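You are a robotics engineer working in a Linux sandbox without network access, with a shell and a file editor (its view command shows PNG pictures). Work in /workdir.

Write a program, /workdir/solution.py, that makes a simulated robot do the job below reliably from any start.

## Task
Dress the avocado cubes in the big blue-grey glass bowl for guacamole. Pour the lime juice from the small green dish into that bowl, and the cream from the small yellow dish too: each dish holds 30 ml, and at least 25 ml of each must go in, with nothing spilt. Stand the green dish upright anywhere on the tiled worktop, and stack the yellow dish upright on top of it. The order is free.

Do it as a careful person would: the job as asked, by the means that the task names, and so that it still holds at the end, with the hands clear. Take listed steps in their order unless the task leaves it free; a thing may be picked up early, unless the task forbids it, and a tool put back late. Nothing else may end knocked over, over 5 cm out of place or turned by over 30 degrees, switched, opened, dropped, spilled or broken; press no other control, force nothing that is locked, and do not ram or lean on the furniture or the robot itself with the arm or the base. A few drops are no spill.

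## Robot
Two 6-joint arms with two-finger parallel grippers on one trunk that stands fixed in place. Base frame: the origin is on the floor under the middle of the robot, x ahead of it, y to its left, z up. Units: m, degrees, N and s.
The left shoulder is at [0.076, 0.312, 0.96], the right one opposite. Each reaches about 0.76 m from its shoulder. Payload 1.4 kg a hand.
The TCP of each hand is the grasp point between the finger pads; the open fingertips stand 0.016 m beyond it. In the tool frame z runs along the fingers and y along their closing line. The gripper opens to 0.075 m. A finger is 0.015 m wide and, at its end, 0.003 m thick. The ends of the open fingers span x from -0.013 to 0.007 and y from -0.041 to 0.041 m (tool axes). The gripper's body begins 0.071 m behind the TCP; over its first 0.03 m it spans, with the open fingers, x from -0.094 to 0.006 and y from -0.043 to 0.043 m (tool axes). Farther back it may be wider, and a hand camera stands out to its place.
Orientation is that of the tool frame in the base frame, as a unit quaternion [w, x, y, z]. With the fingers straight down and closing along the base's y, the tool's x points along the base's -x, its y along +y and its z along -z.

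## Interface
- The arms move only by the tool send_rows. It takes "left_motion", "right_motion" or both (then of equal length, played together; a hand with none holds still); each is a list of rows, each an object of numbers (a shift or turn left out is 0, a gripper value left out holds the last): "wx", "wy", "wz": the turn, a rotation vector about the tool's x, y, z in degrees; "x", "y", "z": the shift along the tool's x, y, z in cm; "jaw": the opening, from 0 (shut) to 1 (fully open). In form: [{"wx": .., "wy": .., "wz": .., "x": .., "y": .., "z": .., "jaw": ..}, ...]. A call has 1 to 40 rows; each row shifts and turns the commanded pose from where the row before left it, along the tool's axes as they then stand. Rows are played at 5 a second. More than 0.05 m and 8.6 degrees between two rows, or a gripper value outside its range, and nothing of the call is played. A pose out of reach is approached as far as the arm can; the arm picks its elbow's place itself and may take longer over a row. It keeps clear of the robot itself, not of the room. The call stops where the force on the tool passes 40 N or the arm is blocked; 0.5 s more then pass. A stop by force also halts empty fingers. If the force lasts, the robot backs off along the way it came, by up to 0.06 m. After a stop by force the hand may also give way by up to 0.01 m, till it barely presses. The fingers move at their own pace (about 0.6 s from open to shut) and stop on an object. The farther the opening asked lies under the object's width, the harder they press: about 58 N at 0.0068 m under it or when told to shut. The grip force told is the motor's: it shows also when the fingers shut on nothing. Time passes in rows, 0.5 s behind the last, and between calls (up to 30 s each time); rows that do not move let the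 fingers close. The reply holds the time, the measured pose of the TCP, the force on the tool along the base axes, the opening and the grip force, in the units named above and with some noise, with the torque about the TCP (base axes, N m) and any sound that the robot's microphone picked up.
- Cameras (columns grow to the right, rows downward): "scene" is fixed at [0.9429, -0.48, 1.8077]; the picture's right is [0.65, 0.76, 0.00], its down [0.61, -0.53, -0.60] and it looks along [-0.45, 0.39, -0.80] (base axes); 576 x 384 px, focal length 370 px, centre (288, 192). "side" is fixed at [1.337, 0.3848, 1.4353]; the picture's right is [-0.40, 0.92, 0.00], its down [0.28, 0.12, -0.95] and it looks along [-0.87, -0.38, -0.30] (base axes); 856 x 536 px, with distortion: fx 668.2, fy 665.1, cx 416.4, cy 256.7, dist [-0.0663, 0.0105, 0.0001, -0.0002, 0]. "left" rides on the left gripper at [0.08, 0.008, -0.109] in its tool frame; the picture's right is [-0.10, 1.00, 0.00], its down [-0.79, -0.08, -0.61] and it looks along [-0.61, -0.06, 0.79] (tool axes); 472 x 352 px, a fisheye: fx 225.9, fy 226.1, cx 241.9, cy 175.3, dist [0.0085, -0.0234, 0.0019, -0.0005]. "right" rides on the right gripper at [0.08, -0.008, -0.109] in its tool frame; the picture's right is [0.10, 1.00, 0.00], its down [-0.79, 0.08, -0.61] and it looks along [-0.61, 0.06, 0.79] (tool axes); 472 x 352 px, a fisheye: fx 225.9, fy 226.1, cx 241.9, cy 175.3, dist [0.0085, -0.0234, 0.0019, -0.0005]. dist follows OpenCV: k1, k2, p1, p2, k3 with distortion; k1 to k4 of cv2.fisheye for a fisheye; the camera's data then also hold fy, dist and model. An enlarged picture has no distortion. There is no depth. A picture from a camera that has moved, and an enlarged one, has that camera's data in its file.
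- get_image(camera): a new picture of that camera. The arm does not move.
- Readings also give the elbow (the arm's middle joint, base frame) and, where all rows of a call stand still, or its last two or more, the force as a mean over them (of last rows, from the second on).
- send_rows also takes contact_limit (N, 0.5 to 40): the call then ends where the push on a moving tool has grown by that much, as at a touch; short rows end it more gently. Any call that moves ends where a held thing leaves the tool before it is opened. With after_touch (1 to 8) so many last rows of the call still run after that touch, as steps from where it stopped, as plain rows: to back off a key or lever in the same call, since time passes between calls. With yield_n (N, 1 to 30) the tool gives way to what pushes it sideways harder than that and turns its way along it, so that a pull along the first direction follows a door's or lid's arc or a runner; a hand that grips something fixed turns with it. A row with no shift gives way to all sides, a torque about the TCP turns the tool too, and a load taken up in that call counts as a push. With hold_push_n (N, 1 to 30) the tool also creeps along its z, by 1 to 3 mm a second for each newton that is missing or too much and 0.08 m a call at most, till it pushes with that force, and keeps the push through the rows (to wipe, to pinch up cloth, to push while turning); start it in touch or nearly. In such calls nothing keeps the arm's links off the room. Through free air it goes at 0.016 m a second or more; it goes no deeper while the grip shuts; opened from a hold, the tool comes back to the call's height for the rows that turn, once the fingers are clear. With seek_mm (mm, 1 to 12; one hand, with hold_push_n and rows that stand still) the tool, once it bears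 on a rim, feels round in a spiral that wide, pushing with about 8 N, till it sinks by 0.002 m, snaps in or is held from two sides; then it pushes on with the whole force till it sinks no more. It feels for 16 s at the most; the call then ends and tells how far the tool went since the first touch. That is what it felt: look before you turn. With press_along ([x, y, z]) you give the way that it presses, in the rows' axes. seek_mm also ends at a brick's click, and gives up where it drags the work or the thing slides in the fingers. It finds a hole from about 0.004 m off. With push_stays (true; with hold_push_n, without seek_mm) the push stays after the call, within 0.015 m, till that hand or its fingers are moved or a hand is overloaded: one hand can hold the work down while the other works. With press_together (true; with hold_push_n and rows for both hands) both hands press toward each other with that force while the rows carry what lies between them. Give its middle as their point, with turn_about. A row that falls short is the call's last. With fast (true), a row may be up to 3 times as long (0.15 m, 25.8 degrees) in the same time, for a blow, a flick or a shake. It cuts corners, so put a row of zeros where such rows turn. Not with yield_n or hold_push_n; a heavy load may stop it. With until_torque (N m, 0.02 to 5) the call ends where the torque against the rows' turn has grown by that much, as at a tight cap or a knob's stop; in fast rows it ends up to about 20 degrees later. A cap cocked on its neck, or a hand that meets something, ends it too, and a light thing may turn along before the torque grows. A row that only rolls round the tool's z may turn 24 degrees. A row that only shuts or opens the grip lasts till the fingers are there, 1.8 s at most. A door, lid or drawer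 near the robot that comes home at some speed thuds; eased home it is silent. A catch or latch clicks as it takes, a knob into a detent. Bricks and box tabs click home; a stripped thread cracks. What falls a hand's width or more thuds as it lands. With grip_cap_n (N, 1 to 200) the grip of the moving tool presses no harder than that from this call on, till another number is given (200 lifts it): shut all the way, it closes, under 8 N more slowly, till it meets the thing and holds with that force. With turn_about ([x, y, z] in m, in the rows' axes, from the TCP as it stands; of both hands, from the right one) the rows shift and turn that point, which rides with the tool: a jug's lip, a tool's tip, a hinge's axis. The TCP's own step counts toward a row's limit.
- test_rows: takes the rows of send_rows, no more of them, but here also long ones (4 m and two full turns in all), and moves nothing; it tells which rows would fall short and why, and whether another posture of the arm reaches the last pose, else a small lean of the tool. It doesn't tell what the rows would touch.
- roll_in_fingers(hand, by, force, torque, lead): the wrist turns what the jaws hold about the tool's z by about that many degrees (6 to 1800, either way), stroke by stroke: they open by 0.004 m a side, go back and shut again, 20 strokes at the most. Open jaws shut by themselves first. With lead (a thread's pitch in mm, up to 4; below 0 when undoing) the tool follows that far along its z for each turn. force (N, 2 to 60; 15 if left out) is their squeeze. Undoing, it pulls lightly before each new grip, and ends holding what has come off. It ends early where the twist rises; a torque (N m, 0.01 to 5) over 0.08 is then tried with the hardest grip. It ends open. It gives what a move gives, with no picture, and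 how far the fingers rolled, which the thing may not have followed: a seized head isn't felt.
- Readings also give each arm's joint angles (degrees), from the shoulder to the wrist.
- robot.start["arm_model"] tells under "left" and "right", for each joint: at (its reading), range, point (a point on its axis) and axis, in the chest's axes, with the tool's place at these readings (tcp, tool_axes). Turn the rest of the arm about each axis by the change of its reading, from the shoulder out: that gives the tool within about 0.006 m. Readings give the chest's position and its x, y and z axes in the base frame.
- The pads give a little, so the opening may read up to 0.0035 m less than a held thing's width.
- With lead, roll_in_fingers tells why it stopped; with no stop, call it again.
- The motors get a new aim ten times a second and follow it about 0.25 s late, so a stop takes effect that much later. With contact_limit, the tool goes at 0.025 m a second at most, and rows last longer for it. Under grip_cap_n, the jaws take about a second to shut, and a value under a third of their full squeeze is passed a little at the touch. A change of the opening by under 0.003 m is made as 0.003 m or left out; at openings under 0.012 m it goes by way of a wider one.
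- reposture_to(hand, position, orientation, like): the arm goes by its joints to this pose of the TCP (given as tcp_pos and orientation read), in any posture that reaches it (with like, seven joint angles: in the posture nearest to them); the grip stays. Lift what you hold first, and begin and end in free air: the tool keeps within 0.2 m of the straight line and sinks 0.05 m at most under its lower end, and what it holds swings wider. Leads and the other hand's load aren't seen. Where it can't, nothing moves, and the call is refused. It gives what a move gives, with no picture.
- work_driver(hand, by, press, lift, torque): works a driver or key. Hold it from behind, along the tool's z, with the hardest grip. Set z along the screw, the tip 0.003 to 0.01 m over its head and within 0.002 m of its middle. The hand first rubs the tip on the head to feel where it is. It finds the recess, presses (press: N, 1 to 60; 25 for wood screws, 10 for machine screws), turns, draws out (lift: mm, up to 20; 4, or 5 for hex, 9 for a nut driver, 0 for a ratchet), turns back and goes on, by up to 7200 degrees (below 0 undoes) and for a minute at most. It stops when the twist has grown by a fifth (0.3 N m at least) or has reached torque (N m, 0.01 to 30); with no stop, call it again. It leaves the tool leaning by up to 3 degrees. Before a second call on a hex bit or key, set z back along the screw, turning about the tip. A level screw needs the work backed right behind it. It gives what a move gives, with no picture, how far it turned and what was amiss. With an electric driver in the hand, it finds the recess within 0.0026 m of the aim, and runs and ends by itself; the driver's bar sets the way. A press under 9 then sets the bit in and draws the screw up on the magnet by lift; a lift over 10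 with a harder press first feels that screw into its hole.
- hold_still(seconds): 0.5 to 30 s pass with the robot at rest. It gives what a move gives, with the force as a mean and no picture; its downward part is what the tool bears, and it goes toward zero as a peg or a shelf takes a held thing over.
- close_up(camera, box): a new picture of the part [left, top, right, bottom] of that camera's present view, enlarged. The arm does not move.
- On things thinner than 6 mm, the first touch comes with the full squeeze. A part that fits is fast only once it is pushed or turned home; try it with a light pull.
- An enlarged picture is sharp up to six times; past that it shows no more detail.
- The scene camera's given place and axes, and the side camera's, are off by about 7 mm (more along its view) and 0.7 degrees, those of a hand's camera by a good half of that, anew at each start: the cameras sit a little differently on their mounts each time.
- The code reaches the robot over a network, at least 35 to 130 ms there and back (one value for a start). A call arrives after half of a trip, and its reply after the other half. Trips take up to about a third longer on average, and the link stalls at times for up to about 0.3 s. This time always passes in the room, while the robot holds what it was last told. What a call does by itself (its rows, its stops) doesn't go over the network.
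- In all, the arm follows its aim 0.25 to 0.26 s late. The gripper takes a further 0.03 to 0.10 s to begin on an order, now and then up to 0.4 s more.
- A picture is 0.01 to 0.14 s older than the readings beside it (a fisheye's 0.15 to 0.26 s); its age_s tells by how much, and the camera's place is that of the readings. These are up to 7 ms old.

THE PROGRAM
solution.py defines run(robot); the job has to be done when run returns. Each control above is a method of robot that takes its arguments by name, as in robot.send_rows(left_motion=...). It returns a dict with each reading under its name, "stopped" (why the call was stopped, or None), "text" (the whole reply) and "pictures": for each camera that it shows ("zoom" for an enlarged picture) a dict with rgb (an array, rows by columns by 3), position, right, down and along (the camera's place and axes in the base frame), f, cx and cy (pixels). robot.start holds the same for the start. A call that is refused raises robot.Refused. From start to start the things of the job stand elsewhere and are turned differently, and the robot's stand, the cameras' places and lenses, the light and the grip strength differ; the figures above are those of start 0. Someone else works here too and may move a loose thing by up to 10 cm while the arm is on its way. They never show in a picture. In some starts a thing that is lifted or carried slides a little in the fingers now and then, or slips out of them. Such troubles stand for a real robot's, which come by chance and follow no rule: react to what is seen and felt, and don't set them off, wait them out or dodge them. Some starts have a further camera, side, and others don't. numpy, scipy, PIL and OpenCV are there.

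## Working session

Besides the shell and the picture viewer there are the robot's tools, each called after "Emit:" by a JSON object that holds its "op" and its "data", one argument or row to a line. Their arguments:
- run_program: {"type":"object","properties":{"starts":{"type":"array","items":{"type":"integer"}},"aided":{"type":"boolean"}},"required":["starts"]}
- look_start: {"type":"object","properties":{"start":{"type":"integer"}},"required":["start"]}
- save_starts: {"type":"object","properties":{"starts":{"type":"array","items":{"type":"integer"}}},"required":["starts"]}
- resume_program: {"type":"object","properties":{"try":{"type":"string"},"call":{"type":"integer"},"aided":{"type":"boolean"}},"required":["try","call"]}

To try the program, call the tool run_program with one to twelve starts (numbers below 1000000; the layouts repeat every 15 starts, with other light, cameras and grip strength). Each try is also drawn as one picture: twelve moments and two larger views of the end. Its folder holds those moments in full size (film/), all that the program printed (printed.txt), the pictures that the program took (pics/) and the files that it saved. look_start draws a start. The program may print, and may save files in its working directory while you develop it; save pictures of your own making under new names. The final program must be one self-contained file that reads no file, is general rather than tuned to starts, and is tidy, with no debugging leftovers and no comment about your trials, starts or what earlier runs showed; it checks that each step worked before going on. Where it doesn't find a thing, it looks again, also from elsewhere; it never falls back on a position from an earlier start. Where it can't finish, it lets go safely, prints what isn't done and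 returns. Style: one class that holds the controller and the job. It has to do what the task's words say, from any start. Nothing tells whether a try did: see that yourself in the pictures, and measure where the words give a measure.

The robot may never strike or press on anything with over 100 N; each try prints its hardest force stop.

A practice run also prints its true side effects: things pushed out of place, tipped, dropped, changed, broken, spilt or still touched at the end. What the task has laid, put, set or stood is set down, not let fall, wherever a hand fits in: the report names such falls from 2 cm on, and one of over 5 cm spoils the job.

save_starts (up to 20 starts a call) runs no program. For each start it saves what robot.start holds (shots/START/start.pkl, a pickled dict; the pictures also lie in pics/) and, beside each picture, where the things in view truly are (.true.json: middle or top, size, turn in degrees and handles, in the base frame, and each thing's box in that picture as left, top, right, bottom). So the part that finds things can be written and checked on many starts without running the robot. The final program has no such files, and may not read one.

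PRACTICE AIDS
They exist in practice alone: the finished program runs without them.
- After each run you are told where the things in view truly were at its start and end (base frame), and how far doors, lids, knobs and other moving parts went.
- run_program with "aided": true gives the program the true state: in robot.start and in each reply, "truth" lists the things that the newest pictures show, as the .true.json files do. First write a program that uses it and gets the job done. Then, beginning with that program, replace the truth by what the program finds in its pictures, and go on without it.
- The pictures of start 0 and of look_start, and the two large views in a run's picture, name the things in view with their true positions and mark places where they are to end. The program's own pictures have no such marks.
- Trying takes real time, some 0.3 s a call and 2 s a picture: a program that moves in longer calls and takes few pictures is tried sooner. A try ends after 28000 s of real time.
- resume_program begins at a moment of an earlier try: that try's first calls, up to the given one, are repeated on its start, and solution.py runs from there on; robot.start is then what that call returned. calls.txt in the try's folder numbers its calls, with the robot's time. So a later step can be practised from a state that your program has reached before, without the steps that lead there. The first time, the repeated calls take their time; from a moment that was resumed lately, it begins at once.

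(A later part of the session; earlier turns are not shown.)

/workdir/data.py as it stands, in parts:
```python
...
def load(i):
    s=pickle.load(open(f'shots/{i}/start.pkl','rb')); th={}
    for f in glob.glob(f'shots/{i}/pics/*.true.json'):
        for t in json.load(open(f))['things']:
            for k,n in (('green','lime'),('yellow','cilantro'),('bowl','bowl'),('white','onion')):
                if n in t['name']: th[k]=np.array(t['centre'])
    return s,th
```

View /workdir/view/a.png

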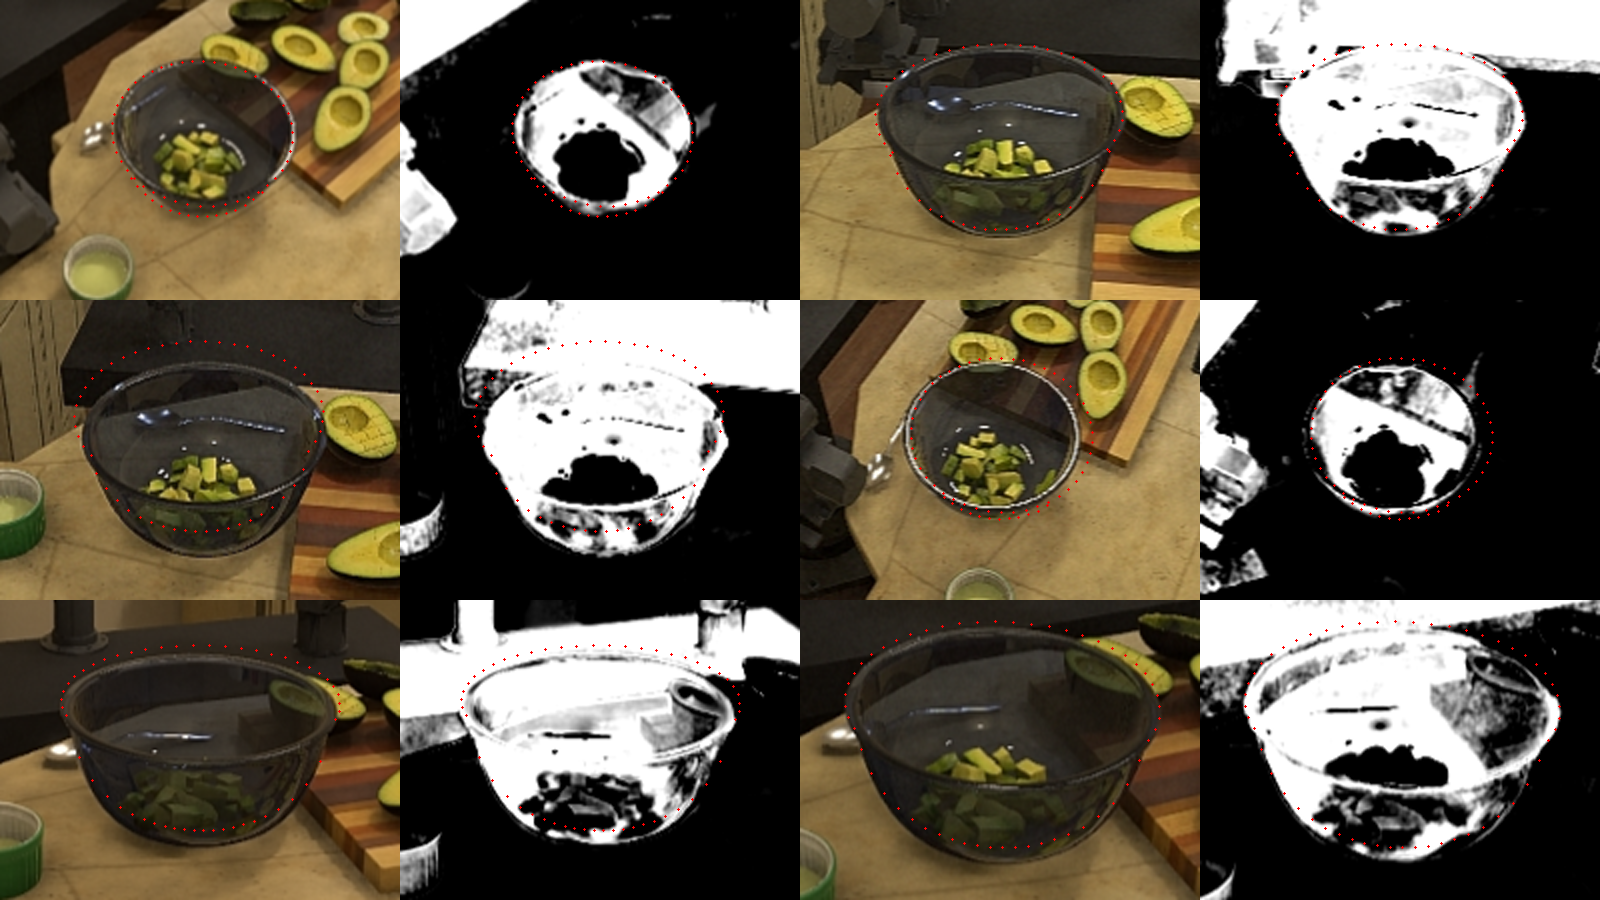

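```bash
cd /workdir && ls && wc -l *.py && cat lib1.py exp2.py
```

```text
data.py
ex2.py
exp1.py
exp2.py
kin.py
lib0.py
lib1.py
lv.py
m.py
mont.py
pics
runs
shots
solution.py
start0
summ.py
t1.pkl
t1.py
t2.py
t3.py
view
vis0.py
vis1.py
vis2.py
    9 data.py
   19 ex2.py
   42 exp1.py
   71 exp2.py
   52 kin.py
   39 lib0.py
  102 lib1.py
    9 lv.py
   11 m.py
   17 mont.py
   59 solution.py
   12 summ.py
   18 t1.py
   22 t2.py
   15 t3.py
   16 vis0.py
   74 vis1.py
   86 vis2.py
  673 total
import numpy as np, pickle
from scipy.spatial.transform import Rotation as Rot
UP=np.array([0,0,1.])
def rod(v):
    t=np.linalg.norm(v)
    if t<1e-12: return np.eye(3)
    x,y,z=np.asarray(v)/t
    K=np.array([[0,-z,y],[z,0,-x],[-y,x,0]])
    return np.eye(3)+np.sin(t)*K+(1-np.cos(t))*K@K
def logm(R): return Rot.from_matrix(R).as_rotvec()
def tool(az,lean):
    return rod([0,0,np.radians(az)])@rod([0,-np.radians(lean),0])@np.diag([-1.,1,-1])
def pose(r):
    w,x,y,z=r['right_orientation']
    return np.array(r['right_tcp_pos']),Rot.from_quat([x,y,z,w]).as_matrix()
def thing(r,name):
    for t in r['truth']:
        if name in t['name']: return t
class Arm:
    def __init__(s,start,side='right'):
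        m=start['arm_model'][side]; idx=[0,1,3,4,5,6]
        c=np.array(start['chest position'])
        s.at=np.radians(np.array(m['at'])[idx]); s.rng=np.radians(np.array(m['range'])[idx])
        s.pt=np.array(m['point'])[idx]+c; s.ax=np.array(m['axis'])[idx]; s.ax/=np.linalg.norm(s.ax,axis=1)[:,None]
        s.tcp=np.array(m['tcp'])+c; s.R0=Rot.from_matrix(np.array(m['tool_axes']).T).as_matrix()
    def fk(s,q):
        R=np.eye(3);t=np.zeros(3);P=[];A=[]
        for i in range(6):
            p=R@s.pt[i]+t;a=R@s.ax[i];P.append(p);A.append(a)
            Q=rod(a*(q[i]-s.at[i])); R=Q@R; t=Q@(t-p)+p
        return R@s.tcp+t,R@s.R0,np.array(P),np.array(A)
    def ik(s,p,R,q=None,it=40):
        q=np.radians([0,30,80,10,90,0.]) if q is None else q.copy()
        for k in range(it):
            pp,RR,P,A=s.fk(q)
            e=np.r_[p-pp,0.2*logm(R@RR.T)]
            if np.linalg.norm(e)<2e-5: return q,True
            J=np.vstack([np.cross(A,pp-P).T,0.2*A.T])
            dq=J.T@np.linalg.solve(J@J.T+1e-6*np.eye(6),e)
            dq*=min(1,0.4/np.abs(dq).max())
            q=np.clip(q+dq,s.rng[:,0],s.rng[:,1])
        return q,False
KP=np.array([80,80,80,10,10,10.])
class M:
    def __init__(s,robot):
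        s.robot=robot; s.r=robot.start; s.cp,s.cR=pose(s.r); s.p,s.R=s.cp,s.cR
        s.arm=Arm(robot.start); s.q=s.arm.at.copy(); s.mass=0; s.com=np.zeros(3); s.trim=np.zeros(6); s.log=[]
    def command(s,p,R):
        q,ok=s.arm.ik(p,R,s.q); s.q=q
        if not ok: print('   no IK',p.round(3),np.degrees(q).round())
        p0,R0,P,A=s.arm.fk(q)
        tau=np.cross(A,p+R@s.com-P)@UP*9.81*s.mass
        p1,R1=s.arm.fk(q+tau/KP+s.trim)[:2]
        return p+p1-p0,R1@R0.T@R
    def go(s,p,R,step=0.02,ang=5,jaw=None,tail=0,**kw):
        p=np.array(p,float)
        w=logm(s.R.T@R)
        n=max(1,int(np.ceil(max(np.linalg.norm(p-s.p)/step,np.degrees(np.linalg.norm(w))/ang))))
        return s.path([(s.p+(p-s.p)*k/n,s.R@rod(w*k/n)) for k in range(1,n+1)]+[(p,R)]*tail,jaw,**kw)
    def path(s,poses,jaw=None,**kw):
        rows=[]
        for s.p,s.R in poses:
            p,R=s.command(s.p,s.R)
            d=s.cR.T@(p-s.cp)*100; w=np.degrees(logm(s.cR.T@R))
            row=dict(zip(['x','y','z','wx','wy','wz'],map(float,[*d,*w])))
            if jaw is not None: row['jaw']=jaw
            rows.append(row); s.cp,s.cR=p,R
        for i in range(0,len(rows),40):
            s.r=s.robot.send_rows(right_motion=rows[i:i+40],**kw)
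        s.show()
        return s.r
    def settle(s,n=3,tol=0.0015):
        for k in range(n):
            p,R=pose(s.r)
            if np.linalg.norm(p-s.p)<tol: break
            s.trim+=0.8*(s.q-s.arm.ik(p,R,s.q)[0])
            s.go(s.p,s.R,tail=1)
    def show(s):
        p,R=pose(s.r);r=s.r
        qm=s.arm.ik(p,R,s.q)[0]; qc=s.arm.ik(s.cp,s.cR,s.q)[0]
        s.log.append(dict(kind='move',r=r,qm=qm,qc=qc,mass=s.mass,com=s.com.copy()))
        print('t',r['time'],'err',((p-s.p)*1000).round(1),'lag',np.degrees(qc-qm).round(2),'w',r['right_width'],r['stopped'] or '',
              [l for l in r['text'].split('\n') if not l.startswith(('left_','right_','time','chest','right joints allow'))] or '')
    def keep(s,tag,r):
        s.log.append(dict(kind='pic',tag=tag,r=s.r,pic=list(r['pictures'].values())[0],truth=r.get('truth')))
        return r
    def pic(s,tag,cam):
        return s.keep(tag+'_'+cam,s.robot.get_image(camera=cam))
    def zoom(s,tag,cam,p,half):
        c=s.robot.start['pictures'][cam]
        d=np.array(p)-c['position'];z=d@c['along'];x=d@c['right']/z;y=d@c['down']/z
        k=1
        if 'dist' in c: r2=x*x+y*y;k=1+c['dist'][0]*r2+c['dist'][1]*r2*r2
        u=c['cx']+c['f']*x*k;v=c['cy']+c['f']*y*k;h=half*c['f']/z
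        H,W=c['rgb'].shape[:2]
        return s.keep(tag+'_z'+cam,s.robot.close_up(camera=cam,box=[int(max(0,u-h*1.2)),int(max(0,v-h)),int(min(W,u+h*1.2)),int(min(H,v+h))]))
    def hzoom(s,tag,box):
        return s.keep(tag+'_zright',s.robot.close_up(camera='right',box=box))
def rep(m,name):
    t=thing(m.r,name); p,R=pose(m.r)
    if t: print('    ',t['centre'],'yaw',t['yaw'],'tilt',t['tilt'],t['foot_top_z'],'in tool',(R.T@(np.array(t['centre'])-p)*1000).round(1))
    return np.array(t['centre'])
def grasp_pose(c,side,az,lean):
    R=tool(az,lean); t=rod([0,0,np.radians(az)])[:,0]; a=np.radians(lean)
    return c+[0,0,0.023-0.022+0.016*np.cos(a)+0.007*np.sin(a)]+side*0.039*R[:,1]+0.005*t,R
def pick(m,name,side,az,lean,box):
    c=np.array(thing(m.r,name)['centre']); p,R=grasp_pose(c,side,az,lean)
    m.go(p+[0,0,0.06],R,jaw=0.42,tail=1)
    m.pic('pre','right')
    m.go(p,R,step=0.012,tail=1); m.settle(2,0.003)
    m.hzoom('at',box)
    m.go(m.p,R,jaw=0,tail=4); c=rep(m,name)
    m.trim[:]=0; pm,Rm=pose(m.r); m.com=Rm.T@(c-pm); m.mass=0.165
    m.hzoom('shut',box)
    return p,R
def pour(m,name,side,az,lean,b):
    R0=tool(az,lean); t=rod([0,0,np.radians(az)])[:,0]; d=-side*R0[:,1]
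    def pp(th):
        Q=rod(t*np.radians(th)*side)
        lip=np.array([b[0],b[1],np.interp(th,[0,55],[1.09,1.06])])+np.interp(th,[0,40],[-0.02,0.01])*d-0.02*t
        return lip+Q@(-0.084*d+[0,0,-0.008]),Q@R0
    m.go(*pp(0),step=0.015,tail=1); rep(m,name)
    m.pic('over','right'); m.pic('over','scene')
    for th0,th1 in [(0,40),(40,68),(68,104)]:
        m.path([pp(th) for th in np.arange(th0+4,th1+1,4)]); rep(m,name)
        m.zoom('pour','side',b+[0,-0.03,0.08],0.13)
    m.robot.hold_still(seconds=3)
    m.zoom('pour','side',b+[0,-0.03,0.08],0.13)
    m.mass=0.135
    m.path([pp(th) for th in np.arange(100,-1,-5)]); c=rep(m,name)
    m.zoom('back','scene',c,0.07);m.zoom('back','side',c,0.07)
def release(m,name):
    m.mass=0; m.trim[:]=0; m.p,m.R=pose(m.r)
    m.go(m.p,m.R,tail=1); rep(m,name)
    m.go(m.p,m.R,jaw=0.42,tail=4); rep(m,name)
    m.go(m.p+[0,0,0.06],m.R,step=0.012); rep(m,name)
def run(robot):
    m=M(robot); box=[170,20,400,250]
    b=np.array(thing(robot.start,'bowl')['centre'])
    try:
        m.go(m.p+[0,0,0.11],m.R)
        m.go([0.45,-0.3,1.07],tool(0,52),step=0.03)
        m.zoom('first','scene',thing(m.r,'lime')['centre'],0.06); m.zoom('first','scene',thing(m.r,'cilantro')['centre'],0.06)
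        m.zoom('first','scene',b,0.16)
        p,R=pick(m,'lime',-1,15,52,box)
        m.go(p+[-0.01,-0.01,0.135],R,step=0.012,tail=1); rep(m,'lime')
        pour(m,'lime',-1,15,52,b)
        p=p+[0.02,0.02,0]
        m.go(p+[0,-0.02,0.135],R); m.go(p+[0,0,0.01],R,step=0.012); rep(m,'lime')
        m.go(p-[0,0,0.004],R,step=0.004); rep(m,'lime')
        release(m,'lime')
        p,R=pick(m,'cilantro',-1,-10,52,box)
        m.go(p+[-0.01,0,0.06],R,step=0.012,tail=1); rep(m,'cilantro')
        m.go(p+[-0.08,0.03,0.135],R,step=0.012,tail=1); rep(m,'cilantro')
        pour(m,'cilantro',-1,15,52,b)
        for k,off in enumerate([(0,0),(0.003,0),(0,0.005),(-0.008,0)]):
            print('=== offset',off)
            g=np.array(thing(m.r,'lime')['centre'])
            p,R=grasp_pose(g+[*off,0.046+0.02],-1,0,52)
            if k==0: m.go(p+[0,0,0.07],R)
            m.go(p,R,step=0.012,tail=1)
            for gap in (0.015,0.01,0.006,0.003,0.0,-0.003,-0.006):
                y=rep(m,'cilantro')
                if gap==0.01 or gap==0.0: m.hzoom('stack',[170,0,400,230]); m.zoom('stack','scene',g+[0,0,0.03],0.08)
                d=g+[*off,0.046+gap]-y
                if gap<0: d[2]=-0.003
                m.go(m.p+d*[0.8,0.8,1],R,tail=1)
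            rep(m,'cilantro');rep(m,'lime')
            release(m,'cilantro'); rep(m,'lime')
            m.zoom('done','side',g+[0,0,0.03],0.07); m.pic('done','right')
            if k<3: p,R=pick(m,'cilantro',-1,0,52,box); m.mass=0.135; m.go(p+[0,0,0.03],R,step=0.01)
    finally:
        pickle.dump(m.log,open('log.pkl','wb'))
```

```bash
cd /workdir && cat vis1.py vis2.py t2.py data.py lv.py m.py mont.py; nproc; free -g
```

```text
from vis0 import *
# shape: band radius, band lower z, body radius top, body radius foot, foot rounding, top rounding, colour line r, z, height
SH=dict(R=0.0447,zb=0.037,r1=0.0430,r0=0.0420,a0=0.003,a1=0.003,rc=0.0425,zc=0.0457,z0=0.0,H=0.046)
def frame(axis,toward):
    x=unit(toward-(toward@axis)*axis); return np.array([x,np.cross(axis,x),axis]).T
def outline(eye,c,axis,S=SH,n=48):
    """points, outward normals of the coloured region; c = middle of the dish"""
    F=frame(axis,eye-c); rho,_,ze=(eye-c)@F; ze+=0.023
    phi=(np.arange(n)+0.5)*2*np.pi/n-np.pi
    out=[]
    def add(r,z,ph,nu,tag):
        r,z,ph,nu=np.broadcast_arrays(r,z,ph,nu)
        out.append(np.c_[r*np.cos(ph),r*np.sin(ph),z-0.023,np.cos(nu)*np.cos(ph),np.cos(nu)*np.sin(ph),np.sin(nu),np.full(r.shape,tag)])
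    # foot
    rm,zt=S['r0']-S['a0'],S['z0']+S['a0']
    nu=np.arctan((rho*np.cos(phi)-rm)/(zt-ze-1e-9)); k=(nu<-0.15)
    if ze>S['zb']:
        s=(S['zb']-zt)/(ze-zt); hid=np.hypot(rm*np.cos(phi)*(1-s)+rho*s,rm*np.sin(phi)*(1-s))<S['R']; k&=~hid
    add(rm+S['a0']*np.cos(nu[k]),zt+S['a0']*np.sin(nu[k]),phi[k],nu[k],0)
    # sides
    if rho>0.06:
        z=np.linspace(0.006,0.032,7); r=np.interp(z,[0,S['zb']],[S['r0'],S['r1']])
        keep=(S['zb']-z)*rho>0.013*(ze-z)
        z=np.r_[z[keep],0.039,0.0415];r=np.r_[r[keep],S['R'],S['R']]
        for sg in (1,-1): add(r,z,sg*np.arccos(r/rho),0,1)
    steep=np.arctan2(ze-S['H'],rho)
    rm,zt=S['R']-S['a1'],S['H']-S['a1']
    nu=np.arctan((rho*np.cos(phi)-rm)/(zt-ze-1e-9))
    near=rho*np.cos(phi)>rm
    if steep>0.6: 
        add(rm+S['a1']*np.cos(nu[~near]),zt+S['a1']*np.sin(nu[~near]),phi[~near],nu[~near],2)
        add(S['rc'],S['zc'],phi,np.pi,3)
    else: add(S['rc'],S['zc'],phi[near],np.pi/2,3)
    o=np.vstack(out)
    return c+o[:,:3]@F.T,o[:,3:6]@F.T,o[:,6]
def tint(pic,kind):
    im=cv2.GaussianBlur(pic['rgb'].astype(np.float32),(0,0),0.7); r,g,b=im[...,0],im[...,1],im[...,2]
    if kind=='green': return (g-r)/(g+r+10)
    return (g-b)/(r+10)
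def rod(v): return cv2.Rodrigues(np.asarray(v,float))[0]
def edges(pic,L,P,N,reach):
    uv=project(pic,P); n=unit(project(pic,P+1e-4*N)-uv)
    s=np.arange(-reach-1.5,reach+1.51,0.5)
    t=n[:,::-1]*[1,-1]
    prof=np.mean([sample(L,uv[:,None]+k*t[:,None]+s[:,None]*n[:,None]) for k in (-1,0,1)],0)
    drop=np.nan_to_num(prof[:,:-4]-prof[:,4:]); s=s[2:-2]
    i=np.argmax((drop*(1-0.3*(s/reach)**2))[:,1:-1],1)+1; j=np.arange(len(i))
    a,b,c=drop[j,i-1],drop[j,i],drop[j,i+1]
    off=s[i]+0.5*np.clip(0.5*(a-c)/np.minimum(a-2*b+c,-1e-9),-1,1)
    return uv+off[:,None]*n,n,b
def fit(pic,kind,c,axis,S=SH,reaches=(12,8,4,3,3),sig_axis=0.1):
    L=tint(pic,kind); a0=axis; eye=pic['position']
    for reach in reaches:
        P,N,tag=outline(eye,c,axis,S)
        e,n,st=edges(pic,L,P,N,reach)
        uv=project(pic,P); res=((e-uv)*n).sum(1)
        B=frame(axis,np.array([1.,0.1,0.1]))[:,:2].T
        D=[np.broadcast_to(v,P.shape) for v in np.eye(3)]+[np.cross(b,P-c) for b in B]
        J=np.array([((project(pic,P+1e-4*d)-uv)*n).sum(1)*1e4 for d in D]).T
        w0=np.clip(st/0.08,0,1)**2; x=np.zeros(5)
        pr=np.diag([0,0,0,1,1])/sig_axis**2+np.eye(5)*1e-3; xp=np.r_[0,0,0,B@np.cross(axis,a0)]
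        for sc in np.geomspace(reach,max(0.6,reach/5),6):
            w=w0/(1+((res-J@x)/sc)**2)**2
            x=np.linalg.solve(J.T@(w[:,None]*J)+pr,J.T@(w*res)+pr@xp)
        c=c+x[:3]; axis=rod(x[3:]@B)@axis
    r=res-J@x
    return dict(c=c,axis=axis,good=np.mean((np.abs(r)<1)&(w0>0.3)),e=e,n=n,r=r,w=w,tag=tag)
def draw(pic,f,sc=2):
    im=cv2.resize(pic['rgb'],None,fx=sc,fy=sc,interpolation=cv2.INTER_CUBIC)
    for e,n,r,w in zip(f['e'],f['n'],f['r'],f['w']):
        if not np.isfinite(e).all(): continue
        p=(e-r*n+0.5)*sc-0.5
        cv2.circle(im,tuple(np.round(p*16).astype(int)),20,(0,255,255) if w>0.3 else (255,0,0),-1,cv2.LINE_AA,4)
    return im
import numpy as np, cv2
from scipy.spatial.transform import Rotation as Rot
UP=np.array([0,0,1.]); WORKTOP=0.91
DISH=dict(radius=0.0447,height=0.046,foot=0.042,heel=0.003,lip=0.003,
          wall=[(0.0422,0.007),(0.0423,0.011),(0.0424,0.015),(0.0425,0.019),(0.0426,0.023),(0.0427,0.027),(0.0428,0.031),(0.0447,0.039),(0.0447,0.0415)])
BOWL=dict(radius=0.1205,height=0.108,foot=0.112,heel=0.085,lip=0.004,wall=[(0.095,0.035),(0.107,0.06),(0.113,0.085)])
SHAPE=dict(green=DISH,yellow=DISH,white=DISH,bowl=BOWL)
def unit(v): return v/np.linalg.norm(v,axis=-1,keepdims=True)
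def project(pic,P):
    d=(P-pic['position'])@np.array([pic['right'],pic['down'],pic['along']]).T
    r=np.hypot(d[...,0],d[...,1])+1e-9
    k=pic.get('dist',np.zeros(5))
    if pic.get('model')=='fisheye':
        a=np.minimum(np.arctan2(r,d[...,2]),1.5); rho=a*np.polyval([k[3],k[2],k[1],k[0],1],a*a)
    else:
        a=np.minimum(r/np.maximum(d[...,2],1e-6),2.0); rho=a*np.polyval([k[4],k[1],k[0],1],a*a)
    return np.stack([pic['cx']+pic['f']*rho*d[...,0]/r,pic['cy']+pic.get('fy',pic['f'])*rho*d[...,1]/r],-1)-0.5
def sample(img,uv):
    f=uv.reshape(-1,uv.shape[-2],2).astype(np.float32)
    out=cv2.remap(img,f,None,cv2.INTER_LINEAR,borderMode=cv2.BORDER_CONSTANT,borderValue=(np.nan,)*4)
    return out.reshape(uv.shape[:-1]+img.shape[2:])
def grid(*axes): return np.stack(np.meshgrid(*axes,indexing='ij'),-1).reshape(-1,len(axes))
def tile_colour(pic):
    P=grid(np.linspace(0.56,0.85,20),np.linspace(-0.55,-0.15,20),[WORKTOP])
    return np.nanmedian(sample(pic['rgb'].astype(np.float32),project(pic,P)),0)
def ramp(v,a,b): return np.clip((v-a)/(b-a),0,1)
def tint(pic,kind,tile):
    im=cv2.GaussianBlur(pic['rgb'].astype(np.float32),(0,0),0.7)/tile.astype(np.float32)
    r,g,b=im[...,0],im[...,1],im[...,2]
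    blue=(b-r)/(b+r+0.1)
    if kind=='green': return ramp((g-r)/(g+r+0.1),0.12,0.32)
    if kind=='yellow': return ramp(-blue,0.12,0.40)*ramp(r,0.25,0.45)
    if kind=='white': return ramp(blue,0.06,0.2)*ramp(r,0.35,0.55)
    return ramp(blue,0.0,0.12)*ramp(r,0.65,0.45)
def facing(axis,toward):
    x=unit(toward-(toward@axis)[...,None]*axis); y=np.cross(axis,x)
    return np.stack([x,y,np.broadcast_to(axis,x.shape)],-1)
def ring(r,z,phi):
    r,z,phi=np.broadcast_arrays(r,z,phi)
    return np.stack([r*np.cos(phi),r*np.sin(phi),z],-1).reshape(-1,3)
def outline(kind,eye,n=48):
    "eye in the vessel's frame (origin middle, x toward the eye)"
    S=SHAPE[kind]; half=S['height']/2; rho,ze=eye[0],eye[2]+half
    phi=(np.arange(n)+0.5)*2*np.pi/n-np.pi
    parts=[]
    def edge(r,z,a):
        nu=np.arctan2((rho*np.cos(phi)-r)*np.sign(z-ze),abs(z-ze))
        return np.stack([r+a*np.cos(nu),z+a*np.sin(nu),phi,nu],1)
    foot=edge(S['foot']-S['heel'],S['heel'],S['heel']); parts.append(foot[foot[:,3]<-0.15])
    if S is DISH:
        r,z=np.array(S['wall']).T
        for sg in (1,-1): parts.append(np.stack([r,z,sg*np.arccos(r/max(rho,0.05)),0*r],1))
    o=np.vstack(parts); P=ring(*o.T[:3])
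    under=S['height']-0.009
    if ze>under:
        s=np.clip((under-P[:,2])/(ze-P[:,2]),0,1)[:,None]
        o=o[(s[:,0]==0)|(np.linalg.norm(P[:,:2]*(1-s)+s*[rho,0],axis=1)>S['radius']+0.0005)]
    if kind in('green','yellow'):
        ph=phi[rho*np.cos(phi)>0.042]
        top=np.stack(np.broadcast_arrays(0.0425,0.0457,ph,np.pi/2+np.arctan2(ze-0.0457,rho)),1)
    else:
        top=edge(S['radius']-S['lip'],S['height']-S['lip'],S['lip']); top=top[top[:,3]>-0.6]
    r,z,ph,nu=np.vstack([o,top]).T
    return ring(r,z-half,ph),ring(np.cos(nu),np.sin(nu),ph)
def search(pic,mask,kind,places,axis,gap):
    S=SHAPE[kind]; eye=pic['position']; mid=places.mean(0)
    P,N=outline(kind,(eye-mid)@facing(axis,eye-mid),24)
    r,z=np.array(S['wall'])[[0,len(S['wall'])//2,-1]].T
    inner=ring(r[:,None],z[:,None]-S['height']/2,np.radians(np.linspace(-60,60,5)))
    if kind in ('bowl','white'): inner=np.vstack([inner,P-gap*N])
    pts=np.vstack([inner,P+gap*N])
    v=np.nan_to_num(sample(mask,project(pic,places[:,None]+pts@facing(axis,eye-places).transpose(0,2,1))),nan=0.3)
    score=v[:,:len(inner)].mean(1)-v[:,len(inner):].mean(1)
    return score
def find(pic,kind,tile,middle,half,avoid=()):
    mask=tint(pic,kind,tile); k=SHAPE[kind]['radius']/0.045
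    step=0.006*k
    places=middle+grid(*[np.arange(-h,h+1e-6,step) for h in half])
    s=search(pic,mask,kind,places,UP,0.006*k)
    for a,rad in avoid: s[np.linalg.norm((places-a)[:,:2],axis=1)<rad]=-1
    best=places[np.argmax(s)]; far=np.linalg.norm(places-best,axis=1)>0.05*k
    second=s[far].max()
    places=best+grid(*[np.linspace(-1.5,1.5,13)*step if h else [0] for h in half])
    s=search(pic,mask,kind,places,UP,0.003*k**0.5)
    w=np.maximum(s-s.max()+0.02,0)
    return w@places/w.sum(),s.max(),second
from vis2 import *
from data import *
import sys,time
from mont import mont
cam=sys.argv[1]
res={k:[] for k in SHAPE}
for i in starts():
    s,th=load(i); pic=s['pictures'][cam]; tile=tile_colour(pic)
    th['white']=th['bowl']+[0.117,-0.439,-0.031]
    out={}
    for k in ('bowl','green','yellow','white'):
        z=WORKTOP+SHAPE[k]['height']/2
        mid,half=(np.array([0.55,-0.08,z]),(0.2,0.3,0)) if k=='bowl' else (np.array([0.63,-0.35,z]),(0.22,0.36,0))
        c,sc,s2=find(pic,k,tile,mid,half,[(out[j][0],SHAPE[j]['radius']+0.035) for j in out])
        out[k]=(c,sc,s2); res[k].append([i,*((c-th[k])[:2]*1000),sc,s2])
for k,v in res.items():
    v=np.array(v); e=np.hypot(v[:,1],v[:,2]); ok=e<45
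    print(k,'n ok',ok.sum(),'mean',v[ok,1:3].mean(0).round(1),'rms',np.sqrt((e[ok]**2).mean()).round(1),'max',e[ok].max().round(),'score pct',np.percentile(v[ok,3],[0,10,50]).round(2),'second',np.percentile(v[ok,4],[50,90,100]).round(2))
    print('   bad',v[~ok].round(2).tolist()); print('   low',v[ok][np.argsort(v[ok,3])[:5]][:,[0,3,4]].round(2).tolist())
g=np.array(res['green'])
for k in ('yellow','white','bowl'):
    d=(np.array(res[k])-g)[:,1:3]; d=d[np.hypot(*d.T)<40]; print(k,'rel green mean',d.mean(0).round(1),'sd',d.std(0).round(1))
import pickle, json, glob, os, numpy as np
def starts(): return sorted(int(d.split('/')[-1]) for d in glob.glob('shots/*'))
def load(i):
    s=pickle.load(open(f'shots/{i}/start.pkl','rb')); th={}
    for f in glob.glob(f'shots/{i}/pics/*.true.json'):
        for t in json.load(open(f))['things']:
            for k,n in (('green','lime'),('yellow','cilantro'),('bowl','bowl'),('white','onion')):
                if n in t['name']: th[k]=np.array(t['centre'])
    return s,th
import pickle,sys,numpy as np,cv2
from mont import mont
log=pickle.load(open(sys.argv[1]+'/log.pkl','rb'))
pics=[l for l in log if l['kind']=='pic']
if len(sys.argv)==2: print([(i,l['tag']) for i,l in enumerate(pics)])
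else:
    cols,h=int(sys.argv[2]),int(sys.argv[3]); ids=list(map(int,sys.argv[4:]))
    ims=[cv2.resize(pics[i]['pic']['rgb'],None,fx=h/pics[i]['pic']['rgb'].shape[0],fy=h/pics[i]['pic']['rgb'].shape[0],interpolation=cv2.INTER_AREA) for i in ids]
    mont(ims,cols,'view/a.png',[f"{i} {pics[i]['tag']}" for i in ids])
import sys, numpy as np
from PIL import Image
from mont import mont
# usage: m.py out cols scale files...
out,cols,sc=sys.argv[1],int(sys.argv[2]),float(sys.argv[3])
ims=[]
for f in sys.argv[4:]:
    im=Image.open(f).convert('RGB')
    if sc!=1: im=im.resize((int(im.width*sc),int(im.height*sc)),Image.LANCZOS)
    ims.append(np.array(im))
mont(ims,cols,out,[f.split('/')[-1] for f in sys.argv[4:]])
import pickle, numpy as np, sys
from PIL import Image, ImageDraw
def mont(ims,cols,out,labels=None):
    w=max(i.shape[1] for i in ims);h=max(i.shape[0] for i in ims)
    rows=(len(ims)+cols-1)//cols
    M=Image.new('RGB',(w*cols,h*rows))
    for k,i in enumerate(ims):
        M.paste(Image.fromarray(i),((k%cols)*w,(k//cols)*h))
        if labels: ImageDraw.Draw(M).text(((k%cols)*w+4,(k//cols)*h+4),str(labels[k]),fill=(255,255,0))
    M.save(out)
if __name__=='__main__':
    cam=sys.argv[1]; ids=list(map(int,sys.argv[3:]))
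    ims=[];l=[]
    for i in ids:
        s=pickle.load(open(f'shots/{i}/start.pkl','rb'))
        if cam in s['pictures']: ims.append(s['pictures'][cam]['rgb']); l.append(i)
    mont(ims,3,sys.argv[2],l)
2
               total        used        free      shared  buff/cache   available
Mem:               3           0           3           0           0           3
Swap:              0           0           0
```

View /workdir/start0/pics/000_scene.png

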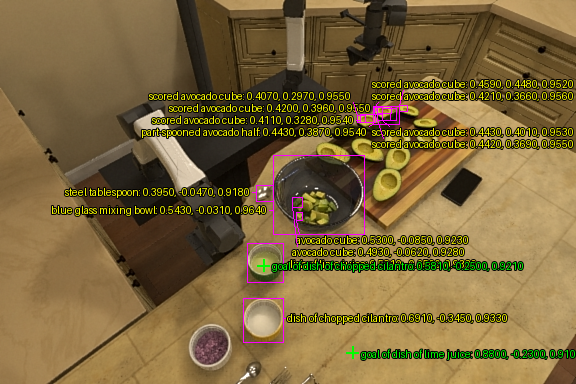

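```bash
cd /workdir && python mont.py scene view/a.png 0 1 2 3 4 5 6 7 8 9 10 11 && python lv.py runs/005_start0 && cat kin.py && python -c "
from data import *
s,t=load(0)
import pprint
pprint.pprint(s['arm_model']['right'])
print([k for k in s])
print(s['text'])
for i in range(15):
    s,t=load(i); print(i,{k:v[:2].round(3).tolist() for k,v in t.items()}, s['right_tcp_pos'], s['chest position'])
"
```

```text
[(0, 'first_zscene'), (1, 'first_zscene'), (2, 'first_zscene'), (3, 'pre_right'), (4, 'at_zright'), (5, 'shut_zright'), (6, 'over_right'), (7, 'over_scene'), (8, 'pour_zside'), (9, 'pour_zside'), (10, 'pour_zside'), (11, 'pour_zside'), (12, 'back_zscene'), (13, 'back_zside'), (14, 'pre_right'), (15, 'at_zright'), (16, 'shut_zright'), (17, 'over_right'), (18, 'over_scene'), (19, 'pour_zside'), (20, 'pour_zside'), (21, 'pour_zside'), (22, 'pour_zside'), (23, 'back_zscene'), (24, 'back_zside'), (25, 'stack_zright'), (26, 'stack_zscene'), (27, 'stack_zright'), (28, 'stack_zscene'), (29, 'done_zside'), (30, 'done_right'), (31, 'pre_right'), (32, 'at_zright'), (33, 'shut_zright'), (34, 'stack_zright'), (35, 'stack_zscene'), (36, 'stack_zright'), (37, 'stack_zscene'), (38, 'done_zside'), (39, 'done_right'), (40, 'pre_right'), (41, 'at_zright'), (42, 'shut_zright'), (43, 'stack_zright'), (44, 'stack_zscene'), (45, 'stack_zright'), (46, 'stack_zscene'), (47, 'done_zside'), (48, 'done_right'), (49, 'pre_right'), (50, 'at_zright'), (51, 'shut_zright'), (52, 'stack_zright'), (53, 'stack_zscene'), (54, 'stack_zright'), (55, 'stack_zscene'), (56, 'done_zside'), (57, 'done_right')]
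import numpy as np, pickle
from scipy.spatial.transform import Rotation as Rot
def rv(v): return Rot.from_rotvec(v).as_matrix()
def rod(a,t):
    K=np.array([[0,-a[2],a[1]],[a[2],0,-a[0]],[-a[1],a[0],0]])
    return np.eye(3)+np.sin(t)*K+(1-np.cos(t))*K@K
class Arm:
    def __init__(s,start,side='right'):
        m=start['arm_model'][side]; idx=[0,1,3,4,5,6]
        c=np.array(start['chest position'])
        s.at=np.radians(np.array(m['at'])[idx]); s.rng=np.radians(np.array(m['range'])[idx])
        s.pt=np.array(m['point'])[idx]+c; s.ax=np.array(m['axis'])[idx]; s.ax/=np.linalg.norm(s.ax,axis=1)[:,None]
        s.tcp=np.array(m['tcp'])+c; s.R0=Rot.from_matrix(np.array(m['tool_axes']).T).as_matrix()
    def fk(s,q,full=False):
        R=np.eye(3);t=np.zeros(3);P=[];A=[]
        for i in range(6):
            p=R@s.pt[i]+t;a=R@s.ax[i];P.append(p);A.append(a)
            Q=rod(a,q[i]-s.at[i]); R=Q@R; t=Q@(t-p)+p
        if full: return R@s.tcp+t,R@s.R0,np.array(P),np.array(A)
        return R@s.tcp+t,R@s.R0
    def ik(s,p,R,q=None,it=60):
        q=np.radians([0,50,90,20,90,0.]) if q is None else q.copy()
        for k in range(it):
            pp,RR,P,A=s.fk(q,True)
            e=np.r_[p-pp,0.2*Rot.from_matrix(R@RR.T).as_rotvec()]
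            if np.linalg.norm(e)<1e-4: return q,True
            J=np.vstack([np.cross(A,pp-P).T,0.2*A.T])
            dq=J.T@np.linalg.solve(J@J.T+1e-5*np.eye(6),e)
            dq*=min(1,0.4/np.abs(dq).max())
            q=np.clip(q+dq,s.rng[:,0],s.rng[:,1])
        return q,False
def tool(az,lean):
    "fingers down, closing along y; leaned forward by lean, then turned about z by az (degrees)"
    return rv([0,0,np.radians(az)])@rv([0,-np.radians(lean),0])@np.diag([-1.,1,-1])
if __name__=='__main__':
    st=pickle.load(open('shots/0/start.pkl','rb'));a=Arm(st)
    print(np.degrees(a.at))
    for q in [[0,90,90,0,90,0],[0,90,175,0,90,0],[0,90,2,0,90,0],[0,90,11,0,90,0]]:
        p,R,P,A=a.fk(np.radians(q),True);print(q,p.round(3),R[:,2].round(2),P[2].round(3),P[3].round(3))
    for dish in [(0.6,-0.23),(0.665,-0.222),(0.69,-0.345),(0.736,-0.353),(0.712,-0.441),(0.78,-0.35)]:
      print(dish)
      for side in (1,-1):
        out=[]
        for az in range(-150,151,15):
            ok_l=[]
            for lean in range(-60,75,5):
                R=tool(az,lean)
                p=np.array([*dish,0.945])+side*0.042*R[:,1]
                q,ok=a.ik(p,R,it=30)
                if ok: ok_l.append(lean)
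            if ok_l: out.append(f'{az}:{ok_l[0]}..{ok_l[-1]}')
        print('  side',side,' '.join(out))
{'at': [-0.16, 26.73, 0.0, 93.34, 59.74, 89.72, -0.26],
 'axis': [[0.0, 0.0, 1.0],
          [0.0028, 1.0, 0.0],
          [0.0, 0.0, 0.0],
          [0.0028, 1.0, 0.0],
          [0.0028, 1.0, 0.0],
          [-1.0, 0.0028, -0.0035],
          [0.0035, 0.0049, -1.0]],
 'point': [[0.06, -0.3, -0.0409],
           [0.08, -0.3, 0.0],
           [0.08, -0.3, 0.0],
           [0.1987, -0.3004, 0.2358],
           [0.4408, -0.301, 0.165],
           [0.4806, -0.3012, 0.0911],
           [0.4412, -0.3009, 0.0557]],
 'range': [[-148.0, 173.0],
           [-88.0, 118.0],
           [0.0, 0.0],
           [2.0, 175.0],
           [-88.0, 88.0],
           [2.0, 178.0],
           [-118.0, 118.0]],
 'slides': [False, False, False, False, False, False, False],
 'tcp': [0.3977, -0.3003, -0.0755],
 'tool_axes': [[-1.0, -0.0018, -0.0035],
               [-0.0018, 1.0, 0.0049],
               [0.0035, 0.0049, -1.0]]}
['stopped', 'text', 'time', 'left_tcp_pos', 'left_orientation', 'left_force', 'left_torque', 'left_width', 'left_grip_force', 'left_joint angles', 'left_elbow', 'right_tcp_pos', 'right_orientation', 'right_force', 'right_torque', 'right_width', 'right_grip_force', 'right_joint angles', 'right_elbow', 'chest position', 'chest axes', 'pictures', 'arm_model']
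time: 0.0
left_tcp_pos: [0.2352, 0.4604, 1.0339]
left_orientation: [-0.004, -0.003, 1.0, -0.003]
left_force: [0.1, -0.5, 0.2]
left_torque: [0.01, -0.01, -0.02]
left_width: 0.075
left_grip_force: 0.0
left_joint angles: [-36.2, 1.5, 0.0, 90.8, 88.2, 90.1, -35.9]
left_elbow: [0.082, 0.3161, 1.224]
right_tcp_pos: [0.3975, -0.3003, 0.8844]
right_orientation: [0.002, -0.001, 1.0, 0.003]
right_force: [-0.3, -0.2, 0.3]
right_torque: [0.04, 0.02, 0.0]
right_width: 0.075
right_grip_force: 0.0
right_joint angles: [-0.2, 26.7, 0.0, 93.3, 59.7, 89.7, -0.3]
right_elbow: [0.1989, -0.3, 1.1958]
chest position: [0.0001, 0.0, 0.9602]
chest axes: [[1.0, 0.0, 0.0], [0.0, 1.0, 0.0], [0.0, 0.0, 1.0]]
0 {'green': [0.581, -0.25], 'bowl': [0.543, -0.031], 'yellow': [0.691, -0.345]} [0.3975, -0.3003, 0.8844] [0.0001, 0.0, 0.9602]
1 {'green': [0.6, -0.23], 'bowl': [0.543, -0.031], 'yellow': [0.601, -0.342]} [0.3976, -0.299, 0.8847] [0.0003, -0.0001, 0.9599]
2 {'green': [0.665, -0.222], 'bowl': [0.543, -0.031], 'yellow': [0.633, -0.343]} [0.3966, -0.303, 0.8843] [-0.0, -0.0, 0.9601]
3 {'green': [0.582, -0.324], 'bowl': [0.543, -0.131], 'yellow': [0.655, -0.458]} [0.3051, -0.3022, 0.8841] [-0.0002, 0.0001, 0.9599]
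4 {'green': [0.6, -0.18], 'bowl': [0.543, 0.019], 'yellow': [0.671, -0.295]} [0.3978, -0.2999, 0.8844] [0.0001, -0.0001, 0.96]
5 {'green': [0.6, -0.23], 'bowl': [0.543, -0.031], 'yellow': [0.726, -0.286]} [0.3986, -0.2994, 0.8857] [0.0, 0.0002, 0.9601]
6 {'green': [0.6, -0.33], 'bowl': [0.543, -0.131], 'yellow': [0.736, -0.353]} [0.307, -0.301, 0.8847] [0.0002, -0.0001, 0.96]
7 {'green': [0.586, -0.392], 'bowl': [0.543, -0.131], 'yellow': [0.729, -0.376]} [0.3061, -0.299, 0.8837] [-0.0, 0.0001, 0.96]
8 {'green': [0.59, -0.212], 'bowl': [0.543, -0.031], 'yellow': [0.728, -0.33]} [0.3982, -0.2998, 0.8847] [0.0001, -0.0, 0.9599]
9 {'green': [0.628, -0.33], 'bowl': [0.543, -0.131], 'yellow': [0.646, -0.442]} [0.3054, -0.301, 0.8845] [0.0, 0.0001, 0.9599]
10 {'green': [0.6, -0.23], 'bowl': [0.543, -0.031], 'yellow': [0.671, -0.345]} [0.3988, -0.2989, 0.885] [0.0, -0.0, 0.96]
11 {'green': [0.6, -0.23], 'bowl': [0.543, -0.031], 'yellow': [0.661, -0.338]} [0.3983, -0.3028, 0.8847] [-0.0001, -0.0001, 0.9597]
12 {'green': [0.633, -0.329], 'bowl': [0.543, -0.131], 'yellow': [0.712, -0.441]} [0.3062, -0.3008, 0.8848] [-0.0001, 0.0, 0.9599]
13 {'green': [0.55, -0.38], 'bowl': [0.493, -0.181], 'yellow': [0.681, -0.434]} [0.2369, -0.4633, 1.0345] [-0.0, -0.0001, 0.96]
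14 {'green': [0.6, -0.23], 'bowl': [0.543, -0.031], 'yellow': [0.581, -0.351]} [0.3984, -0.3018, 0.8835] [-0.0001, 0.0001, 0.9601]
```

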